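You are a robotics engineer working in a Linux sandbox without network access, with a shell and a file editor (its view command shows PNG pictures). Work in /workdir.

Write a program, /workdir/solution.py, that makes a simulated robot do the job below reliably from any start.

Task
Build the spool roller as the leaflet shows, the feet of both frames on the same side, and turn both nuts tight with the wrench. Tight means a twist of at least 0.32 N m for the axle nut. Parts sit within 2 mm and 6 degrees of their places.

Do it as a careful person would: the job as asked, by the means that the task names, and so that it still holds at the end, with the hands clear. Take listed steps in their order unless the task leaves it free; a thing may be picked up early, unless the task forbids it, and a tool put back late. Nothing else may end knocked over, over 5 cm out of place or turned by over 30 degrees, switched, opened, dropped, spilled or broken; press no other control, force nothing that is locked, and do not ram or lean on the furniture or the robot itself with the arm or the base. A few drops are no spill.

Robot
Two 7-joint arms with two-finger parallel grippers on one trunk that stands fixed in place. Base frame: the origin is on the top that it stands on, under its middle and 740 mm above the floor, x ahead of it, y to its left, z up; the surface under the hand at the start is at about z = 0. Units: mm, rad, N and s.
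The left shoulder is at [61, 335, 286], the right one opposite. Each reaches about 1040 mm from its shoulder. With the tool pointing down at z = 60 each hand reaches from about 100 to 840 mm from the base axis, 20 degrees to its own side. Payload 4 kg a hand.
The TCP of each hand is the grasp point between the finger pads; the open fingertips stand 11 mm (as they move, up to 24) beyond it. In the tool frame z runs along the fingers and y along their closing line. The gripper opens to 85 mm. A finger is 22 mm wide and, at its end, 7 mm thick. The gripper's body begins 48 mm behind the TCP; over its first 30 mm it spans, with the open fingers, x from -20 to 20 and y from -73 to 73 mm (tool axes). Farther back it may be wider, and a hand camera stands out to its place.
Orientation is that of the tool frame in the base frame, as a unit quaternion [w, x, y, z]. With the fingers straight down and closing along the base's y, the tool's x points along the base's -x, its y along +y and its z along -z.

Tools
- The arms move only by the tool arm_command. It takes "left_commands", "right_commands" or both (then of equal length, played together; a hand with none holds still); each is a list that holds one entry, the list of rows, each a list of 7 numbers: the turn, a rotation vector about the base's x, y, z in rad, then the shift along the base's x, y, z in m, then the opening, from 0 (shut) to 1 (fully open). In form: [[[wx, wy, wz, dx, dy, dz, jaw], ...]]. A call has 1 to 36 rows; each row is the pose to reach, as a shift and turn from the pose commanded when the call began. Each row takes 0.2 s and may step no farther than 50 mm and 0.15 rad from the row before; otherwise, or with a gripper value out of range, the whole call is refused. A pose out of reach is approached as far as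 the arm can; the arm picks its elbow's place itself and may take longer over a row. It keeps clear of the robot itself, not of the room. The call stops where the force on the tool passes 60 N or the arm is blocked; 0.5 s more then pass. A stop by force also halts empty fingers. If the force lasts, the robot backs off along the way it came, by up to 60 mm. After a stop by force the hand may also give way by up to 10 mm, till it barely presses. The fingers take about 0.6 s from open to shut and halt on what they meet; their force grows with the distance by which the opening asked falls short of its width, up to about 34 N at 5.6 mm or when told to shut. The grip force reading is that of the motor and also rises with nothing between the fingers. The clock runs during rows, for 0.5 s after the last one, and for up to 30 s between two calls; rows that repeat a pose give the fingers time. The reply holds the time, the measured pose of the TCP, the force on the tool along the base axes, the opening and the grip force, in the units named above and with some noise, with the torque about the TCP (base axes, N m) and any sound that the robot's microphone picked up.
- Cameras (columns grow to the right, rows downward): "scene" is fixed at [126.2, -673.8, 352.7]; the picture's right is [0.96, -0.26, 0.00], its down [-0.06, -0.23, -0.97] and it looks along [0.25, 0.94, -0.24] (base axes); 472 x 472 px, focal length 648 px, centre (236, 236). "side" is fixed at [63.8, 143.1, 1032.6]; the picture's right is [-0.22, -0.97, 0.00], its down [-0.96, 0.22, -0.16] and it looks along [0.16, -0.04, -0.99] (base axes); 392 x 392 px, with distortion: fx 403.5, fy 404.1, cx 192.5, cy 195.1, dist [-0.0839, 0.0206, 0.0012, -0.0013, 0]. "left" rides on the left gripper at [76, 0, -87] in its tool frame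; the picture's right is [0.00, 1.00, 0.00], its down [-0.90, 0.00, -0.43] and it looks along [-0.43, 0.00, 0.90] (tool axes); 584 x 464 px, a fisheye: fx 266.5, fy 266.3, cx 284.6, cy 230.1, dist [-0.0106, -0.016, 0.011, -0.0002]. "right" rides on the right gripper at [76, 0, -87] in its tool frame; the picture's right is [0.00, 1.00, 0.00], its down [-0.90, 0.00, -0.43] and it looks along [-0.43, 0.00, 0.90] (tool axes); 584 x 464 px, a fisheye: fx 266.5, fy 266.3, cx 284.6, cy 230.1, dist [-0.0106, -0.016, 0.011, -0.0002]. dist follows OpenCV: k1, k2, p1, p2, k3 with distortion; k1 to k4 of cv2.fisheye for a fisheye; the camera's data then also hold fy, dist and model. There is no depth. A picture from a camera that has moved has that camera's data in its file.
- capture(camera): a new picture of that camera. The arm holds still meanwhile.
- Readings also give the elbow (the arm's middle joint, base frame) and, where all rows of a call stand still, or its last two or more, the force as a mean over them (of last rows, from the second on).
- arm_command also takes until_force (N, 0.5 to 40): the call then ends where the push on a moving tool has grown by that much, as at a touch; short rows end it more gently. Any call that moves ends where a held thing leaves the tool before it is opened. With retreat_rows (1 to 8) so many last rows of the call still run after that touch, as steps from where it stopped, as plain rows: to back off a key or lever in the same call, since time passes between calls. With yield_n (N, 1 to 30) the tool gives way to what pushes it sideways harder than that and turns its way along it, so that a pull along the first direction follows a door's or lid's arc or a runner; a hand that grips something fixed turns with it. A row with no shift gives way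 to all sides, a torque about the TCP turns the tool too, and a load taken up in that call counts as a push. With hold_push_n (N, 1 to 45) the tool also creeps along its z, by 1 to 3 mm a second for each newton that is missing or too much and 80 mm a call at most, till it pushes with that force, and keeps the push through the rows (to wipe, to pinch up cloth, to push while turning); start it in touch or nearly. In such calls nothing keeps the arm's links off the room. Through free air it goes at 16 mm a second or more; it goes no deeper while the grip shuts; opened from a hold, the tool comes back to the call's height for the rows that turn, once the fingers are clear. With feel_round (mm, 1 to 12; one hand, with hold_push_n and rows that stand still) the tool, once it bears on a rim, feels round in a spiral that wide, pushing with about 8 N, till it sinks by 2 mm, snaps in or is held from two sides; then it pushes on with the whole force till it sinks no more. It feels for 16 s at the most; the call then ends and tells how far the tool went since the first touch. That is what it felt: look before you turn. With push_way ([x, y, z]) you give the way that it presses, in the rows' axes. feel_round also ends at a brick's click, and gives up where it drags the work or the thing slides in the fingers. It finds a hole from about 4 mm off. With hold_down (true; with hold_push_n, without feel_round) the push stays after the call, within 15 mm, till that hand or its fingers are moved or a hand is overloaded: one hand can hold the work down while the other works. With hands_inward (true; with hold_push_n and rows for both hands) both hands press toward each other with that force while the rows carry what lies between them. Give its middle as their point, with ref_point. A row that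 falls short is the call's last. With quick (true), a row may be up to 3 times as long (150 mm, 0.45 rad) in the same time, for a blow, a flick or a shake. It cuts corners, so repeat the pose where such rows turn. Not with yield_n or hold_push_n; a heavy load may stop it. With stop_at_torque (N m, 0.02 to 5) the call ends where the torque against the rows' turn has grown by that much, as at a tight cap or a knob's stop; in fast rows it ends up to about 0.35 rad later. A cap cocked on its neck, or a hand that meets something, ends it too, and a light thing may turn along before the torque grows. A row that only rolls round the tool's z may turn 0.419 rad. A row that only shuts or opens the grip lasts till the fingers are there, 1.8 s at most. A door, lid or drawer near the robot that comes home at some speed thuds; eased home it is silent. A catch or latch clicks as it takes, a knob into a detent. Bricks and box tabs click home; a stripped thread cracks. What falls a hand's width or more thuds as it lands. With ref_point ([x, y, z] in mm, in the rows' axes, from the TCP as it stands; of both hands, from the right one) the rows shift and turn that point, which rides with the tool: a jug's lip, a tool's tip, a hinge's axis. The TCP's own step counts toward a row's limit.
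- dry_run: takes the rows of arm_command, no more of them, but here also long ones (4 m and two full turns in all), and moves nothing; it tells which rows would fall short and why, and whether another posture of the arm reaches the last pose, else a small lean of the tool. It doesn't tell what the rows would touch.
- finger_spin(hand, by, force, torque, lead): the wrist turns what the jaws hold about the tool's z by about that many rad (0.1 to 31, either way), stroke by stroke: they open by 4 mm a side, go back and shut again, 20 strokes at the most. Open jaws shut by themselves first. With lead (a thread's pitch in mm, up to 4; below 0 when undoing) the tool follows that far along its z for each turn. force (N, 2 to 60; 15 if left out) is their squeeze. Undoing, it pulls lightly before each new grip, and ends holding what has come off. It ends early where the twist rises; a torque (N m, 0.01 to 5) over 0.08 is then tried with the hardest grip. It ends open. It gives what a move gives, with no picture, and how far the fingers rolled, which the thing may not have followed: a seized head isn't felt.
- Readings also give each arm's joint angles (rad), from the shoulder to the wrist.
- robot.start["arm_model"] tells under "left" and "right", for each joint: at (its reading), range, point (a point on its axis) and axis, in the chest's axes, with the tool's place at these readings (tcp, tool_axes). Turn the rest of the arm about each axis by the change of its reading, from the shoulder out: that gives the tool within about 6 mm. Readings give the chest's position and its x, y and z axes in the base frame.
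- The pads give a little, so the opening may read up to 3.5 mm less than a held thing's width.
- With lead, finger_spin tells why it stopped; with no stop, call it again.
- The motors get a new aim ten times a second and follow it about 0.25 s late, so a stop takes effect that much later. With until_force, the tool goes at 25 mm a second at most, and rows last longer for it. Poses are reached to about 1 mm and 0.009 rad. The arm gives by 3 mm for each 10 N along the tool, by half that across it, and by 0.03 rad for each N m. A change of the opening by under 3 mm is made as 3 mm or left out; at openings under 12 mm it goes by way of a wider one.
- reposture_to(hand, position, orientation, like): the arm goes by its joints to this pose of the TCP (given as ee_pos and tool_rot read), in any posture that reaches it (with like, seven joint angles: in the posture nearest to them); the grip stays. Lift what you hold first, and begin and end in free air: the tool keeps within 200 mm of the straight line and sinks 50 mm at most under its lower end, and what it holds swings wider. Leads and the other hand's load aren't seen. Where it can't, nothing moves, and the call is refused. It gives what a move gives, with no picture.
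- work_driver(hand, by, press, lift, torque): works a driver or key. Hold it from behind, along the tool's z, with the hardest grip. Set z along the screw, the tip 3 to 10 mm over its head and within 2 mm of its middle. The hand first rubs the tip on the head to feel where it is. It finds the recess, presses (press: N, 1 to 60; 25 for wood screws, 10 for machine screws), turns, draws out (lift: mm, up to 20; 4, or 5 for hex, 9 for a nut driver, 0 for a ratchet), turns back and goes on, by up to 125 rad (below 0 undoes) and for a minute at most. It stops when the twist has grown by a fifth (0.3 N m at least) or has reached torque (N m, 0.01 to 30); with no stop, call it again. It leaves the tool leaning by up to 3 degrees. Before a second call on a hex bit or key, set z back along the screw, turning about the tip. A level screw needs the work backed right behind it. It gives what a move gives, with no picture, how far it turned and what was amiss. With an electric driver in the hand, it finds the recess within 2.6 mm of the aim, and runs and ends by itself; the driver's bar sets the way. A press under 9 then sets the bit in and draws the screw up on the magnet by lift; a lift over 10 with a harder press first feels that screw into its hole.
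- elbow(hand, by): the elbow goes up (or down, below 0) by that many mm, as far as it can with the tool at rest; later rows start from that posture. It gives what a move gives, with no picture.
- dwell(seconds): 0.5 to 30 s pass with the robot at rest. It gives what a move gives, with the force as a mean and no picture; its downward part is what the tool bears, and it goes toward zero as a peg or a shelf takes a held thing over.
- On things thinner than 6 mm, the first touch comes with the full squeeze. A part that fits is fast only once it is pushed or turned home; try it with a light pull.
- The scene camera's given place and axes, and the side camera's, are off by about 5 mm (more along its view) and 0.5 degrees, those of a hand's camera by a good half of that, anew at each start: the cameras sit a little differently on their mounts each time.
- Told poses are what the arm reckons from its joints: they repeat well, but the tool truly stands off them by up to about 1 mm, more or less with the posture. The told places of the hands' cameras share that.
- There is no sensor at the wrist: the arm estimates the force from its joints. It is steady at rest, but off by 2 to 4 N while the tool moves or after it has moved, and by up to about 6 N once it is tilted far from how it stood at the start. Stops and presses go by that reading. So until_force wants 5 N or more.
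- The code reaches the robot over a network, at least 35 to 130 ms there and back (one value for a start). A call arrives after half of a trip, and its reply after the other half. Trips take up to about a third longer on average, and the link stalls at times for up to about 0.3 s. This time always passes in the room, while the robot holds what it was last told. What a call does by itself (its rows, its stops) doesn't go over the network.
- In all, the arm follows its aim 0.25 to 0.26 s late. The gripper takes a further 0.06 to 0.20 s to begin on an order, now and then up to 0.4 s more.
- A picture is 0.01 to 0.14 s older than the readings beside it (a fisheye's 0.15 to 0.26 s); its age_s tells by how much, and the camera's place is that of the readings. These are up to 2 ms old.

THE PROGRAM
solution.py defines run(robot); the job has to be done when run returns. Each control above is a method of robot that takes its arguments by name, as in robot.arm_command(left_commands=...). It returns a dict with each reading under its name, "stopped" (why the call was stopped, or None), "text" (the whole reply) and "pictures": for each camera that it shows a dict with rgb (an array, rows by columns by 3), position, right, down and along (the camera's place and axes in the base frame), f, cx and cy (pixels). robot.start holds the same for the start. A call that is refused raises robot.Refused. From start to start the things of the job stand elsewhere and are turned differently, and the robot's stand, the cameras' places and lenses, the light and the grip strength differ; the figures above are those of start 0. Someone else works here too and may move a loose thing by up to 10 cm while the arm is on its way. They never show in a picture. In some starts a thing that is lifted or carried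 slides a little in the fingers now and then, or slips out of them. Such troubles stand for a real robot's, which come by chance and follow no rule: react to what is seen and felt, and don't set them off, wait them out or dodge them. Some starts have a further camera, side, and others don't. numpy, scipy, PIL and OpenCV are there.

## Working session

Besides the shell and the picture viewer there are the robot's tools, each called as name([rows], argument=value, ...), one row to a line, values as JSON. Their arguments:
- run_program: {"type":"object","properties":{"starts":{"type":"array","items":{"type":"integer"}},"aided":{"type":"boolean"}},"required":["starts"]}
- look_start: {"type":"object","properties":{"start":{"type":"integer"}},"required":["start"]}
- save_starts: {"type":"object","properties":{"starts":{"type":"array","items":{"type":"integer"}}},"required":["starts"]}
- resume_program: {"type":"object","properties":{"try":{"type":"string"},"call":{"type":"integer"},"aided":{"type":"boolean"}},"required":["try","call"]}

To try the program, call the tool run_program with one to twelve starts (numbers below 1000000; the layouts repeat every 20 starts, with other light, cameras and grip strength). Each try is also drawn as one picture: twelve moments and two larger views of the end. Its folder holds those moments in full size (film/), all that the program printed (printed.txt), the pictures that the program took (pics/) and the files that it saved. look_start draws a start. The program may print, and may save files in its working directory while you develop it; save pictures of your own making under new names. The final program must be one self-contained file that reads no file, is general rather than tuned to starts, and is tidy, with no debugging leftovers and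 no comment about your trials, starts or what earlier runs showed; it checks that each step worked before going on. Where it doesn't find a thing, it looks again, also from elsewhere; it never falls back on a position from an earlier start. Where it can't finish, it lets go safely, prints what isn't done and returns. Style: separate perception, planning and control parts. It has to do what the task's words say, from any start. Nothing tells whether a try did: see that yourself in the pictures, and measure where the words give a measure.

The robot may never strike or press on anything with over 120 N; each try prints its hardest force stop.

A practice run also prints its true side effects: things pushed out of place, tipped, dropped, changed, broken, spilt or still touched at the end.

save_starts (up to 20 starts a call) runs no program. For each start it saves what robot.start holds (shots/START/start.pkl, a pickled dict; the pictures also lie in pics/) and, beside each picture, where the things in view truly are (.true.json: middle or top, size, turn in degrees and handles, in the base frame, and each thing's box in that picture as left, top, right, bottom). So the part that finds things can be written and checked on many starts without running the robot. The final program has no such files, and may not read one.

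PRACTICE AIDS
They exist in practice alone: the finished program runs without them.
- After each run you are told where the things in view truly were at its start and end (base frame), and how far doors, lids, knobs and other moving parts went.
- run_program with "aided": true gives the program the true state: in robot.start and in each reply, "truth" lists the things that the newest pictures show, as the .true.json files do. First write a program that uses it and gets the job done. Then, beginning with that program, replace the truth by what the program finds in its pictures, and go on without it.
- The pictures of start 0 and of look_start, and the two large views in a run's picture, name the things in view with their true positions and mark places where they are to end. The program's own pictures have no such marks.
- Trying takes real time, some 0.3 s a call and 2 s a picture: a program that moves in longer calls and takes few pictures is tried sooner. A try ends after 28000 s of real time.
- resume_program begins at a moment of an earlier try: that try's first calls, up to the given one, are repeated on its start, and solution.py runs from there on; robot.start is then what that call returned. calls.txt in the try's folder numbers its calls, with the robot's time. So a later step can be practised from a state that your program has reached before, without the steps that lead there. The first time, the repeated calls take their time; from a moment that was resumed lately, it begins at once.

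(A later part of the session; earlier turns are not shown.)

```bash
cd /workdir; cat src/b_perception.py | head -420
```

```text
# ======================================================================================
# Perception
# ======================================================================================

COLOURS = {
    "teal": lambda r, g, b: g - r - 0.7 * np.maximum(b - g, 0),
    "blue": lambda r, g, b: b - np.maximum(g, r),
    "orange": lambda r, g, b: r - 0.7 * g - 0.3 * b,
    "yellow": lambda r, g, b: np.minimum(r, g) - b - abs(r - g),
    "dim yellow": lambda r, g, b: 200 * (np.minimum(r, g) - b - 0.6 * abs(r - g)) / (r + g + b + 40) - 0.4 * b,
    "red": lambda r, g, b: r - g - 0.6 * np.maximum(g - b, 0),
    "wood": lambda r, g, b: 300 * (r - b) / (r + b + 30),
    "steel": lambda r, g, b: 300 * (b - r) / (r + b + 30),
    "not blue": lambda r, g, b: 0.75 * (r + g - b),
    "hue": lambda r, g, b: r - b,
    "light": lambda r, g, b: (r + g) / 2,
    "dark": lambda r, g, b: -(r + g + b) / 3,
    "rough": lambda r, g, b: roughness(60 * np.log(r + g + b + 30)),
    "dim red": lambda r, g, b: 2 * COLOURS["red"](r, g, b),
}
EITHER_WAY = {"hue"}        # features that may rise or fall at an edge
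LEAST_LEVEL = {"yellow": 0.0, "dim yellow": -20.0, "red": 30.0, "rough": 18.0}     # what a feature has to reach just inside an edge
SHADED = {SPACER: replace(SPACER, colour="dark"), BEARING: replace(BEARING, colour="dim red"),
          NUT: replace(NUT, colour="dark", seen=NUT.solid),
          SPANNER: replace(SPANNER, colour="hue", seen=spanner_head(False), holes=())}      # parts between the fingers
NUT_ON_FRAME = replace(NUT, colour="not blue", seen=[disc(7.1, 3.25, 3.25)])       # however it is turned
TOP_FLAT = [box((-3.75, 3.75), (6.3, 6.5), (-3.25, 3.25))]      # all that shows of a nut on edge: its slopes mirror the board
LEDGES = (22.0, 99.5, 116.0)    # a small part that falls may come to rest on a frame or on a mounted roller
CLEAR_EDGE = 10.0       # fall of a colour feature per pixel that counts as a full edge
FIELD_OF_VIEW = 60 * DEG


def disc_kernel(radius):
    return cv2.getStructuringElement(cv2.MORPH_ELLIPSE, (2 * radius + 1,) * 2)


def roughness(shade):
    """High all over a small thing that breaks an even shade, be it lighter or darker."""
    slope = np.clip(np.hypot(*np.gradient(shade)) - 2.5, 0, 3.5)
    return 8 * cv2.GaussianBlur(cv2.erode(cv2.dilate(slope, disc_kernel(4)), disc_kernel(5)), (0, 0), 0.7)


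class Mount:
    """How a camera sits on its hand: place and axes (as rows) in the tool frame."""

    def __init__(self, picture, tcp, tool):
        self.told_axes = np.array([picture[k] for k in ("right", "down", "along")]) @ tool
        self.axes = self.told_axes
        self.place = (np.array(picture["position"]) - tcp) @ tool


class View:
    """A picture of a hand's fisheye camera, with the pose and opening of that hand."""

    def __init__(self, picture, tcp, width, mount):
        told = np.array([picture[k] for k in ("right", "down", "along")])
        self.tool = Rotation.from_matrix(told.T @ mount.told_axes).as_matrix()
        self.tcp, self.mount = np.array(tcp, float), mount
        self.rgb = np.asarray(picture["rgb"])
        self.focal = np.array([picture["f"], picture["fy"]])
        self.centre = np.array([picture["cx"], picture["cy"]])
        self.bend = np.r_[np.array(picture["dist"], float)[::-1], 1.0]
        fingers = Kind("fingers", "", [], [box(*ranges) for ranges in finger_boxes(width)])
        self.hand = [Body(fingers, self.tcp, self.tool)]
        self.features = {}

    @property
    def eye(self):
        return self.tcp + self.tool @ self.mount.place

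    @property
    def axes(self):
        return self.mount.axes @ self.tool.T

    def project(self, points):
        local = (points - self.eye) @ self.axes.T
        aside = np.maximum(np.hypot(local[..., 0], local[..., 1]), 1e-9)
        angle = np.arctan2(aside, local[..., 2])
        scale = angle * np.polyval(self.bend, np.minimum(angle, 1.5) ** 2) / aside
        return self.centre + self.focal * local[..., :2] * scale[..., None]

    def rays(self, pixels):
        flat = (pixels - self.centre) / self.focal
        angle = bent = np.linalg.norm(flat, axis=-1, keepdims=True)
        for _ in range(4):
            angle = bent / np.polyval(self.bend, angle ** 2)
        return np.concatenate([unit(flat) * np.sin(angle), np.cos(angle)], axis=-1) @ self.axes

    def on_level(self, pixels, z):
        rays = self.rays(pixels)
        return self.eye + rays * (z - self.eye[2]) / np.minimum(rays[..., 2:], -0.05)

    def shows(self, points, others=()):
        """Which points are in the picture and not hidden by the hand or by the other bodies."""
        pixels, rays = self.project(points), unit(points - self.eye)
        size = np.array(self.rgb.shape[1::-1])
        free = (rays @ self.axes[2] > np.cos(FIELD_OF_VIEW)) & np.all((pixels > 4) & (pixels < size - 5), axis=1)
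        distance = np.linalg.norm(points - self.eye, axis=1)
        for body in [*self.hand, *others]:
            corners = body.corners()
            middle = corners.mean(axis=0)
            near = free & (np.linalg.norm(np.cross(rays, middle - self.eye), axis=1)
                           < np.linalg.norm(corners - middle, axis=1).max())
            if near.any():
                free[near] = body.entry(self.eye, rays[near]) > distance[near] - 1.5
        return free

    def feature(self, colour):
        if colour not in self.features:
            smooth = cv2.GaussianBlur(self.rgb.astype(np.float32), (0, 0), 0.7)
            self.features[colour] = COLOURS[colour](*np.moveaxis(smooth, 2, 0))
        return self.features[colour]

    def sample(self, colour, pixels):
        return ndimage.map_coordinates(self.feature(colour), [pixels[..., 1], pixels[..., 0]], order=1, mode="nearest")


@dataclass
class Edges:
    """Silhouette points of a body, each with the edge that was found for it in a view."""
    view: View
    points: np.ndarray
    normals: np.ndarray
    found: np.ndarray
    strength: np.ndarray
    weight: np.ndarray
    shown: float

    def misses(self, body):
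        return np.sum((self.view.project(body.to_world(self.points)) - self.found) * self.normals, axis=1)


def appearance(body):
    """The colour feature that sets a body off where and as it rests, and the prisms that show it."""
    kind, z = body.kind, body.place[2]
    if kind is SPACER and not body.upright:             # its ends are in shade
        return "dim yellow", kind.seen
    if kind.colour == "steel" and z < BOARD_TOP:        # the table is as grey
        return "rough", kind.solid
    if kind is NUT:
        return "not blue" if z > LEDGES[-1] else kind.colour, kind.seen if body.upright else TOP_FLAT
    return kind.colour, kind.seen


def find_edges(body, view, others, reach):
    """Looks across the body's visible silhouette for the fall of its colour, up to reach pixels off."""
    eye = body.to_local(view.eye)
    pixel = np.linalg.norm(eye) / view.focal[0]
    step = pixel * (8 if body.kind is BOARD else 2)
    colour, seen = appearance(body)
    contours = [(*prism.contour(eye, step), False) for prism in seen]
    for rim in body.kind.holes:
        if unit(eye)[2] > 0.7:
            points, tangents, outward, side = rim.contour(eye, step)
            contours.append((points, tangents, -outward, side, True))
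    points, tangents, outward, side = (np.concatenate([c[k] for c in contours]) for k in range(4))
    outside, inside = (body.to_world(points + off * pixel * outward) for off in (1.5, -1.5))
    keep = np.concatenate([np.full(len(c[0]), c[4]) for c in contours])
    keep |= np.isinf(body.entry(view.eye, unit(outside - view.eye), seen))
    if body.kind.covers:
        for probe in (outside, body.to_world(points)):
            keep &= body.entry(view.eye, unit(probe - view.eye), body.kind.covers) > np.linalg.norm(probe - view.eye, axis=1)
    whole = max(keep.sum(), 1)
    keep &= view.shows(np.vstack([outside, inside]), others).reshape(2, -1).all(axis=0)
    points = points[keep]
    pixels = view.project(body.to_world(points))
    along = unit(view.project(body.to_world(points + 0.1 * tangents[keep])) - pixels)
    normals = np.c_[along[:, 1], -along[:, 0]]
    normals *= np.sign(np.sum(normals * (view.project(outside[keep]) - pixels), axis=1))[:, None]

    steps = np.arange(-reach - 1, reach + 1.1, 0.5)
    profile = view.sample(colour, pixels[:, None] + steps[:, None] * normals[:, None])
    fall, steps = profile[:, :-2] - profile[:, 2:], steps[1:-1]
    fall = abs(fall) if colour in EITHER_WAY else fall
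    best = 1 + np.argmax((fall * np.exp(-0.5 * (steps / reach) ** 2))[:, 1:-1], axis=1)
    before, peak, after = (fall[np.arange(len(fall)), best + k] for k in (-1, 0, 1))
    shift = steps[best] + np.clip(0.25 * (after - before) / np.maximum(2 * peak - before - after, 1e-3), -0.5, 0.5)
    level = profile[np.arange(len(fall)), best - 1]
    strength = np.clip(peak / CLEAR_EDGE, 0, 1) * (level > LEAST_LEVEL.get(colour, -np.inf))
    blurred = (side[keep] > 0.5 * pixel) & (side[keep] < 4 * pixel)     # two edges that run into one
    return Edges(view, points, normals, pixels + shift[:, None] * normals, strength,
                 strength ** 2 * np.where(blurred, 0.15, 1), len(points) / whole)


def moved(body, change):
    return replace(body, place=body.place + change[:3], axes=turn(change[3:6]) @ body.axes)


def settle(misses_at, start, weights, reach):
    """Robust least squares for unknowns that are scaled to a plausible size of one about zero."""
    x = start.copy()
    for _ in range(3):
        misses = misses_at(x)
        slopes = np.array([(misses_at(x + step) - misses) / 1e-3 for step in np.eye(len(x)) * 1e-3]).T
        trust = weights / (1 + (3 * misses / reach) ** 2)
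        x -= np.linalg.solve(slopes.T @ (trust[:, None] * slopes) + np.eye(len(x)), slopes.T @ (trust * misses) + x)
    return x


def fit(body, views, slack, others=(), reaches=(6, 3, 2), riders=()):
    """Moves a body till its silhouettes lie on the edges in the views, and scores the match from 0 to 1.

    slack tells how far it may plausibly shift along and turn about x, y and z. Riders move with it."""
    def group(trial):
        carrier = moved(body, trial * slack)
        return [carrier] + [rider.carried_by(carrier) for rider in riders]

    def misses_at(trial):
        there = group(trial)
        return np.concatenate([e.misses(there[k]) for k, e in edges])

    x, slack = np.zeros(6), np.array(slack, float)
    for reach in reaches:
        members = group(x)
        edges = [(k, find_edges(member, view, [*others, *members[:k], *members[k + 1:]], reach))
                 for k, member in enumerate(members) for view in views]
        edges = [(k, e) for k, e in edges if len(e.points) >= 8]
        if not edges:
            return replace(body, score=0.0)
        x = settle(misses_at, x, np.concatenate([e.weight for _, e in edges]), reach)
    strength, misses = np.concatenate([e.strength for _, e in edges]), misses_at(x)
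    glare = np.clip(np.median(misses), -1, 0) * (body.kind is NUT)      # a bright nut looks larger
    return replace(group(x)[0], score=np.mean(strength * np.exp(-0.5 * (misses - glare) ** 2)),
                   shown=max(e.shown for _, e in edges), views=tuple(views))


def calibrate(mount, views, bodies, others):
    """Corrects a camera's mount so that views from all round agree on where these level bodies lie."""
    place, axes = mount.place, mount.axes

    def apply(x):
        mount.place, mount.axes = place + 2 * x[:3], axes @ turn(0.3 * DEG * x[3:6])
        return [moved(body, [5 * dx, 5 * dy, 0, 0, 0, 0.02 * spin])
                for body, (dx, dy, spin, _) in zip(bodies, x[6:].reshape(-1, 4))]

    x = np.zeros(6 + 4 * len(bodies))
    for reach in (9, 5, 3, 2, 2):
        edges = [(k, find_edges(body, view, others, reach)) for k, body in enumerate(apply(x)) for view in views]

        def misses_at(trial):
            there = apply(trial)
            return np.concatenate([e.misses(there[k]) + 0.3 * trial[9 + 4 * k] for k, e in edges])
        x = settle(misses_at, x, np.concatenate([e.weight for _, e in edges]), reach)
    return apply(x)


def standing_out(view, colour):
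    """Which pixels stand out from their surroundings by a colour."""
    feature = view.feature(colour)
    if colour not in ("yellow", "red", "steel"):
        return feature / (view.rgb.max(axis=2) + 30.0) > {"orange": 0.42, "blue": 0.13, "teal": 0.08}[colour]
    around = cv2.medianBlur(np.clip(feature + 128, 0, 255).astype(np.uint8), 61) - 128.0
    if colour == "yellow":      # against the table, the board's wood is yellowish too
        around = np.maximum(around, ndimage.maximum_filter(around, 61) - 10)
    return feature - around > (np.maximum(-0.35 * around, 10) if colour == "steel" else 24)


def closed(mask, size):
    return cv2.morphologyEx(mask.astype(np.uint8), cv2.MORPH_CLOSE, np.ones((size, size))) > 0


def grey_things(view, board):
    """Masks of what is grey against the board, breaks the even shade of the table, or lies on the side frame."""
    rows, columns = np.indices(view.rgb.shape[:2])
    outside = [beyond_board(board, view.on_level(np.dstack([columns, rows]), z)) for z in (BOARD_TOP, 0)]
    blue = standing_out(view, "blue")
    frames = ndimage.binary_dilation(ndimage.binary_opening(blue | standing_out(view, "teal"), iterations=2), iterations=2)
    return [standing_out(view, "steel") & ~frames & (outside[0] < -2), (view.feature("rough") > 18) & (np.minimum(*outside) > 7),
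            ndimage.binary_opening(closed(blue, 31) & ~blue & (outside[0] < 60), np.ones((3, 3)))]


def patches(view, colour, board):
    """The pixels of each patch that shows a colour."""
    for mask in grey_things(view, board) if colour == "steel" else [standing_out(view, colour)]:
        mask = closed(mask, 9 if colour == "teal" else 3)       # an axle may cross its frame
        for rows, columns in ndimage.value_indices(ndimage.label(mask, np.ones((3, 3)))[0], ignore_value=0).values():
            if len(rows) >= 10:
                yield np.c_[columns, rows].astype(float)


def lying_guesses(kind, middle, yaw=0.0):
    return [Body(kind, middle, lying(yaw + k * 45 * DEG)) for k in range(4)]


def bears(floor, place, board, others, spread=3):
    """Whether there is something to rest on at this height, under a place or so far round it."""
    if floor in LEDGES:
        broad = [body for body in others if body.kind in (BOARD, AXLE_FRAME, SIDE_FRAME, ROLLER)]
        return any(abs(tops_around(broad, place, spread) - floor) < 1.6)
    return board is None or (beyond_board(board, place) < spread + 2 if floor else -5 < beyond_board(board, place) < 220)


def guesses(kind, view, pixels, board, others):
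    """The poses in which a part of this kind, resting on the board, the table or a ledge, could make this patch."""
    length = np.ptp(kind.corners[:, 0])
    face = np.mean([(prism.low + prism.high) / 2 for prism in kind.seen])
    floors = (BOARD_TOP, 0.0, *(() if kind is ROLLER else LEDGES)) if board else (BOARD_TOP,)
    for floor, fallen in itertools.product(floors, (False, True) if length < 100 else (False,)):
        z = floor + (kind.width if fallen else kind.height) / 2
        points = view.on_level(pixels, z + (kind.width / 2 * (kind is NUT) if fallen else face))
        middle = at_height(points.mean(axis=0), z)
        if not bears(floor, middle, board, others, 3 if length < 100 else 18) or (fallen and kind is NUT and floor in LEDGES):
            continue
        long = np.linalg.eigh(np.cov(points[:, :2].T))[1][:, 1]
        along, yaw = (points - middle)[:, :2] @ long, heading(long)
        if not (0.7 if length > 100 else 0.25) < np.ptp(along) / np.hypot(length, kind.height) < 1.6:
            continue
        if fallen:      # of a bearing on edge, the face toward the eye shows
            yield from lying_guesses(kind, middle, heading(view.eye - middle) - 67 * DEG if kind is BEARING else yaw)
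        elif kind is SPANNER:
            for end, side in itertools.product((1, -1), (1, -1)):       # turned over, it is mirrored
                axes = turn_z(heading(end * long)) @ np.diag([1, side, 1])
                for jaw in np.r_[max(end * along) - [-8, 1, 10, 19], min(end * along) + JAW_PLACE[0] + [10, 20]]:
                    yield Body(kind, middle + axes @ [jaw, JAW_PLACE[1], 0], axes @ turn_z(JAW_ANGLE))
        elif kind in (AXLE_FRAME, SIDE_FRAME):
            yield from (Body(kind, middle + turn_z(a) @ [0, 8, 0], turn_z(a)) for a in (yaw, yaw + np.pi))
        else:
            yield from (Body(kind, middle, turn_z(a * DEG)) for a in ((0, 20, 40) if kind is NUT else (0,)))


def slack_of(body, shift=4.0, lift=0.0):
    """How a part may differ from a guess: a lying roller may also rest aslant on an edge."""
    if body.kind is ROLLER and not body.upright:
        return shift, shift, 5 * lift, 0.1 * lift, 0.1 * lift, 0.2
    spins = not body.upright or body.kind not in (SPACER, BEARING, ROLLER)
    return shift, shift, lift, 0, 0, 0.2 * spins


def best_of(bodies):
    return max(bodies, key=lambda body: body.score, default=None)


def lying_spacer(spacer, views, others):
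    """Refits a spacer as lying, whichever way its bore may point."""
    trials = lying_guesses(SPACER, spacer.place, heading(spacer.axes[:, 2]))
    return max((fit(body, views, slack_of(body, 2), others, (4, 3, 2)) for body in trials),
               key=lambda body: body.score + 0.1 * abs(body.axes[:, 2] @ spacer.axes[:, 2]))


def spacer_attitude(spacer, views, board, others):
    """Refits a spacer as standing or as lying, by whether its dark bore shows from above."""
    view = max(views, key=lambda v: v.shows(spacer.place[None], others)[0] * unit(v.eye - spacer.place)[2])
    floor = spacer.place[2] - (SPACER.height if spacer.upright else SPACER.width) / 2
    standing = Body(SPACER, at_height(spacer.place, floor + SPACER.height / 2), np.eye(3))
    face = fit(standing, [view], slack_of(standing, 2), others, (4, 2))
    rim, bore = (view.sample("light", view.project(face.place + circle(r, 12) + 4 * UP)) for r in (5.4, 2))
    on_peg = any(apart(board.to_world([x, y, 0]), face.place) < 4 for x, y, *_ in SPACER.holders)
    if on_peg or np.median(rim) - bore.mean() > 20:
        return fit(face, views, slack_of(face, 2), others, (3, 2))
    return lying_spacer(replace(spacer, place=at_height(face.place, floor + SPACER.width / 2)), views, others)


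def nut_on_frame(nut, view, others):
    """A nut as seen from above on the side frame, or None: its corners show as a sixfold swell of its outline."""
    seen = fit(replace(nut, kind=NUT_ON_FRAME), [view], (1.5, 1.5, 0, 0, 0, 0), others)
    ring, radii, top = circle(1, 72), np.arange(5.6, 8.9, 0.2), seen.place + NUT.height / 2 * UP
    profiles = view.sample(NUT_ON_FRAME.colour, view.project(top + radii[:, None, None] * ring))
    falls = np.maximum(-np.diff(profiles, axis=0), 0) ** 2
    outline = radii[:-1] @ falls / np.maximum(falls.sum(axis=0), 1e-6)
    trust = np.minimum(np.sqrt(falls.sum(axis=0)) / 5, 1) * view.shows(top + 8.5 * ring, others)
    waves = np.array([np.ones(len(ring))] + [wave(k * heading(ring.T)) for k in (1, 2, 6) for wave in (np.cos, np.sin)])
    swell = np.linalg.lstsq((waves * trust).T, outline * trust, rcond=None)[0][-2:]
    if seen.score < 0.4 or np.linalg.norm(swell) < 0.15:
        return None
    return Body(NUT, seen.place, turn_z(heading(swell) / 6))


def spanner_in_hand(held, view):
    """Where in the tool frame a held spanner's jaw is seen, or None. It sways aside under load, and may sag."""
    hand = view.hand[0]
    trials = (fit(replace(held, kind=SHADED[SPANNER], place=held.place + [0, aside, lower]).carried_by(hand),
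                  [view], (2, 2, 2, 0, 0, 0), (), (5, 3, 2)).within(hand)
              for aside, lower in itertools.product((0, -3, 3, -6), (0, -4, 4, -8, 8)))
    seen = max(trials, key=lambda body: body.score - 0.01 * np.linalg.norm(body.place - held.place))
    return replace(seen, kind=SPANNER) if seen.score > 0.36 else None


def overlap(body, other):
    """Whether a body's middle lies in another one, or so close to it that both cannot be there."""
    local = other.to_local(on_spanner(body, 80) if body.kind is SPANNER else body.place)
    return any(np.max(p.normals @ local - p.offsets) < 2.5 for p in other.kind.solid if p is not PLANK)


def look_alikes(kind, body):
    """Those prisms of a known body that may be taken for a part of this kind, or hide one."""
    if body.kind is kind or body.kind.name == "fingers":
        return body.kind.solid
    return {BOARD: FIXTURES, AXLE_FRAME: AXLES + NEST}.get(body.kind, []) if kind is NUT else []


def search(kind, views, board, others, least=0.55):
    """All parts of a kind that the views show apart from the other bodies, the best match first."""
    found = []
    for view in views:
        for pixels in patches(view, kind.colour, board):
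            ray = view.rays(pixels.mean(axis=0, keepdims=True))
            if any(np.isfinite(body.entry(view.eye, ray, look_alikes(kind, body))[0])
                   for body in [*found, *view.hand, *others] if look_alikes(kind, body)):
                continue
            trials = (fit(body, [view], slack_of(body), others, (6, 3)) for body in guesses(kind, view, pixels, board, others))
            trials = [t for t in trials if t.score > 0.4 and not any(overlap(t, body) for body in others)]
            trials = sorted(trials, key=lambda t: -t.score)[:6]
            best = best_of(fit(t, views, slack_of(t, 2, 0.3), others, (3, 2)) for t in trials)
            if best and kind.colour == "steel" and (best.shown < 0.6 or np.linalg.norm(view.eye - best.place) > 375):
                continue        # grey things are easily mistaken from afar
            if best and best.score > least:
                found.append(spacer_attitude(best, views, board, others) if kind is SPACER else best)
    found.sort(key=lambda body: -body.score)
    return [body for k, body in enumerate(found)
            if all(apart(body.place, better.place) > 0.8 * max(kind.width, 13) for better in found[:k])]


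def on_or_off_board(part, earlier, board, others):
    """Near the board's edge, one view does not tell whether a part rests on it or on the table: earlier ones decide."""
    eye, above = part.views[0].eye, part.place[2] - part.corners()[:, 2].min()
    places = {floor: eye + (part.place - eye) * (floor + above - eye[2]) / (part.place[2] - eye[2]) for floor in (0.0, BOARD_TOP)}
    best = best_of(fit(replace(part, place=place), [*part.views, *earlier], slack_of(part, 1), others, (3, 2))
                   for floor, place in places.items() if bears(floor, place, board, others))
    return fit(best, part.views, slack_of(best, 1), others, (3, 2)) if best and best.score > 0.45 else part
```

```bash
cd /workdir; sed -n 421,640p src/b_perception.py
```

```text
def beside_board(part, board):
    """A part on the table, moved out of the board if it was seen to reach into that."""
    local = board.to_local(part.place)
    across = np.argmax(abs(local[:2]) - PLANK.outline.max(axis=0))
    lacking = max(-beyond_board(board, part.corners()).min(), 0)
    return replace(part, place=part.place + min(lacking, 1.5) * np.sign(local[across]) * board.axes[:, across])


def board_under(frame, views, others):
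    """The board, whose nest in the middle holds the axle frame."""
    guess = Body(BOARD, at_height(frame.place, BOARD_TOP / 2), turn_z(frame.yaw))
    return fit(guess, views, (5, 5, 0, 0, 0, 0.02), others)


@dataclass
class Slope:
    """A board that leans, as the leaflet does: its foot line and how it rises behind that."""
    foot: np.ndarray
    back: np.ndarray
    rise: float
    half_width: float

    def heights(self, points, top=290.0):
        depth = (points - self.foot) @ self.back
        inside = (abs((points - self.foot) @ np.cross(UP, self.back)) < self.half_width) & (depth < 1.3 * top / self.rise)
        return np.where(inside, np.clip(depth * self.rise, 0, top), 0)


def raised_points(views, board):
    """Marks that stand above the table beside the board, triangulated from pairs of views."""
    sift, points = cv2.SIFT_create(1500), [np.zeros((0, 3))]
    marks = [(view, *sift.detectAndCompute(cv2.cvtColor(view.rgb, cv2.COLOR_RGB2GRAY), None)) for view in views]
    for (a, keys_a, looks_a), (b, keys_b, looks_b) in itertools.combinations(marks, 2):
        pairs = [m for m, n in cv2.BFMatcher().knnMatch(looks_a, looks_b, k=2) if m.distance < 0.8 * n.distance]
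        if np.linalg.norm(a.eye - b.eye) < 50 or not pairs:
            continue
        from_a = a.rays(np.array([keys_a[m.queryIdx].pt for m in pairs]))
        from_b = b.rays(np.array([keys_b[m.trainIdx].pt for m in pairs]))
        across = np.cross(from_a, from_b)
        spread = np.maximum(np.linalg.norm(across, axis=1), 1e-6)
        distance = np.sum(np.cross(b.eye - a.eye, from_b) * across, axis=1) / spread ** 2
        good = (spread > 0.12) & (distance > 100) & (distance < 700) & (abs(across @ (b.eye - a.eye)) < 2 * spread)
        points.append(a.eye + from_a[good] * distance[good, None])
    points = np.vstack(points)
    return points[(points[:, 2] > 10) & (points[:, 2] < 300) & (beyond_board(board, points) > 15)]


def find_leaflet(views, board):
    """The leaflet's face, as the steep plane that holds most of the raised marks."""
    points, best = raised_points(views, board), np.zeros((0, 3))
    chance = np.random.default_rng(0)
    for _ in range(600 if len(points) > 10 else 0):
        a, b, c = points[chance.choice(len(points), 3, replace=False)]
        normal = unit(np.cross(b - a, c - a))
        on = abs((points - a) @ normal) < 3
        if 0.2 < abs(normal[2]) < 0.85 and on.sum() > len(best):
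            best = points[on]
    if len(best) < 25:
        return None
    middle = np.median(best, axis=0)
    best = best[np.linalg.norm(best - middle, axis=1) < 350]
    middle = best.mean(axis=0)
    normal = np.linalg.eigh(np.cov(best.T))[1][:, 0]
    normal *= np.sign(normal[2])
    back, rise = -unit(at_height(normal, 0)), np.hypot(*normal[:2]) / normal[2]
    side = np.cross(UP, back)
    left, right = np.percentile((best - middle) @ side, [1, 99])
    foot = at_height(middle, 0) - back * middle[2] / rise + side * (left + right) / 2
    return Slope(foot, back, rise, max(right - left, 420) / 2 + 45)


class Scene:
    """What is known of the table: board, axle frame, leaflet, the loose parts and those mounted."""

    def __init__(self):
        self.board = self.frame = self.leaflet = None
        self.loose = []
        self.mounted = []       # in the frame's own axes
        self.emptied = []       # holders whose part has been taken
        self.doubted = []       # places where a part seemed to be, and then was not

    def bodies(self, without=None):
        fixed = [self.board, self.frame] + [part.carried_by(self.frame) for part in self.mounted] if self.frame else []
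        return [body for body in fixed + self.loose if body is not without]

    def parts(self, kind):
        return [body for body in self.loose if body.kind is kind]

    def due(self, kind):
        """How many parts of a kind are still to be used."""
        total = sum(len(places) for step, _, places in STEPS if step is kind) or 1
        return total - sum(part.kind is kind for part in self.mounted)

    def seat(self, kind, z, x):
        """A part as it would sit on the frame, in the frame's own axes."""
        return Body(kind, np.array([x, 0, z - BOARD_TOP - AXLE_FRAME.height / 2]), np.eye(3))

    def holder(self, kind, holder):
        x, y, z, yaw = holder
        return Body(kind, at_height(self.board.to_world([x, y, 0]), z), turn_z(self.board.yaw + yaw))

    def move_frame(self, frame):
        """Takes the frame to be there; the board and what lies on it go with it."""
        def along(body):
            return body.within(self.frame).carried_by(frame)
        for part in self.loose:
            if beyond_board(self.board, part.place) < 0:
                part.place, part.axes = along(part).place, along(part).axes
        self.board, self.frame = along(self.board), frame

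    def find_frame(self, views):
        """Finds the axle frame and the board under it anywhere in the views; tells whether that worked."""
        frames = [fit(guess, views, (2, 2, 0, 0, 0, 0.02), (), (3, 2), self.mounted)
                  for guess in search(AXLE_FRAME, views, None, [], 0.4)]
        frame = best_of(frames)
        board = board_under(frame, views, []) if frame and frame.score > 0.5 else None
        if board is None or board.score < 0.3:
            return False
        if self.frame:
            self.move_frame(frame)
        self.frame, self.board = frame, board
        return True

    def refit_frame(self, view, others=()):
        """Corrects the frame's place by a close view of it and of what it carries; tells whether it is still there."""
        board = fit(self.board, [view], (2, 2, 0, 0, 0, 0.01), [*self.bodies(without=self.board), *others])
        axes = board.axes if board.score > 0.5 else self.board.axes     # the board's long edges show the turn best
        riders = [part for part in self.mounted if part.kind is not NUT]
        frame = fit(replace(self.frame, axes=axes), [view], (2, 2, 0, 0, 0, 0.008), [*self.loose, *others], riders=riders)
        if frame.score > 0.45:
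            self.frame, self.board = frame, Body(BOARD, at_height(frame.place, self.board.place[2]), axes)
        return frame.score > 0.45

    def find_parts(self, kind, views, patience=0):
        """Looks for missing parts of a kind, on their holders and elsewhere; with patience, also where it was in vain before."""
        def worth_a_try(part):
            return sum(apart(part.place, place) < 6 for place in self.doubted) <= patience

        for holder in kind.holders:
            guess = self.holder(kind, holder)
            if (patience or holder not in self.emptied) and all(apart(guess.place, part.place) > 8 for part in self.parts(kind)):
                part = fit(guess, views, slack_of(guess, 2), self.bodies(), (3, 2))
                self.loose += [part] if part.score > 0.45 and apart(part.place, guess.place) < 4 and worth_a_try(part) else []
        missing = self.due(kind) - len(self.parts(kind))
        if missing > 0:
            self.loose += list(filter(worth_a_try, self.search(kind, views, self.bodies())))[:missing]

    def give_up(self, part):
        self.loose.remove(part)
        self.doubted.append(part.place)

    def search(self, kind, views, others):
        found = search(kind, views, self.board, others)
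        return [part for part in found if self.leaflet is None or self.leaflet.heights(part.place) < 25]

    def look_again(self, part, view):
        """Refits a loose part to a fresh view, or finds where it has gone; None if the view does not show it."""
        others = self.bodies(without=part)
        seen = fit(part, [view], slack_of(part, 3), others)
        if part.kind is SPACER and (min(part.score, seen.score) < 0.35 or apart(seen.place, part.place) > 2.5):
            seen = spacer_attitude(seen, [view], self.board, others)
        elif part.kind is SPACER and not part.upright:
            seen = lying_spacer(seen, [view], others)
        elif part.kind is NUT:      # from afar it is not plain whether it lies flat or stands on edge
            seen = next((nut for nut in self.search(NUT, [view], others)
                         if apart(nut.place, seen.place) < 8 and nut.upright != seen.upright), seen)
        if seen.score < (0.35 if part.kind in (SPACER, SPANNER) else 0.45):
            seen = min(self.search(part.kind, [view], others), key=lambda body: apart(body.place, part.place), default=None)
        if seen and 2 < apart(seen.place, part.place) < 25 and abs(beyond_board(self.board, seen.place)) < 20 and seen.place[2] < 21:
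            seen = on_or_off_board(seen, part.views, self.board, others)
        if seen and seen.place[2] < BOARD_TOP:
            seen = beside_board(seen, self.board)
        if seen:
            self.loose[self.loose.index(part)] = seen
        else:
            self.give_up(part)
        return seen

    def follow_rollers(self, view):
        """Standing rollers are tall enough to be in the hand's way: notes one that is no longer where it was."""
        known = self.parts(ROLLER)
        for new in self.search(ROLLER, [view], self.bodies()) if known else ():
            scores = [fit(old, [view], slack_of(old, 2), self.bodies(without=old)).score for old in known]
            gone = [old for old, score in zip(known, scores) if score < 0.4 and apart(old.place, new.place) < 130]
            if gone and new.score > 0.7:
                gone[0].place, gone[0].axes = new.place, new.axes

    def in_hand(self, held, view):
        """Where in the tool frame a held part is seen to be. Of a small one only a slide along the fingers shows well."""
        hand, long = view.hand[0], held.kind is SIDE_FRAME
        part = replace(held, kind=SHADED.get(held.kind, held.kind)).carried_by(hand)
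        slack = (2, 2, 2, 0, 0, 0.02) if long else (0.3, 0.3, 2, 0, 0, 0)
        trials = (fit(replace(part, place=part.place + by * hand.axes[:, 2]), [view], slack, (), (4, 2))
                  for by in (0, -4, 4, -8, 8, 12))
        seen = max(trials, key=lambda body: body.score - 0.015 * long * np.linalg.norm(body.place - part.place)).within(hand)
        slide = seen.place[2] - held.place[2] - 0.5
        if seen.score < 0.42 or not (long or abs(slide) > 1.5):
            return held
        return seen if long else replace(held, place=held.place + slide * UP)

    def follow_top(self, view, others, top=None):
        """The side frame on the axles, which shows how the work sways and turns under the spanner."""
        top = top or next(part for part in self.mounted if part.kind is SIDE_FRAME).carried_by(self.frame)
        return fit(top, [view], (3, 3, 0, 0, 0, 0.03), others, (12, 6, 3, 2))

    def height_over(self, seat, view):
        """How far above its seat a part sits on the axle; None if the view shows none there."""
        part, others = seat.carried_by(self.frame), self.bodies()
        rises = np.arange(0, AXLE_TIP + part.kind.height / 2 - part.place[2], 5)
        best = best_of(fit(replace(part, place=part.place + rise * UP), [view], (0.15, 0.15, 3, 0, 0, 0), others, (3, 2))
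                       for rise in rises)
        return best.place[2] - part.place[2] if best.score > 0.45 else None

    def take(self, part):
        self.loose.remove(part)
        self.emptied += [h for h in part.kind.holders if apart(self.holder(part.kind, h).place, part.place) < 5]
```

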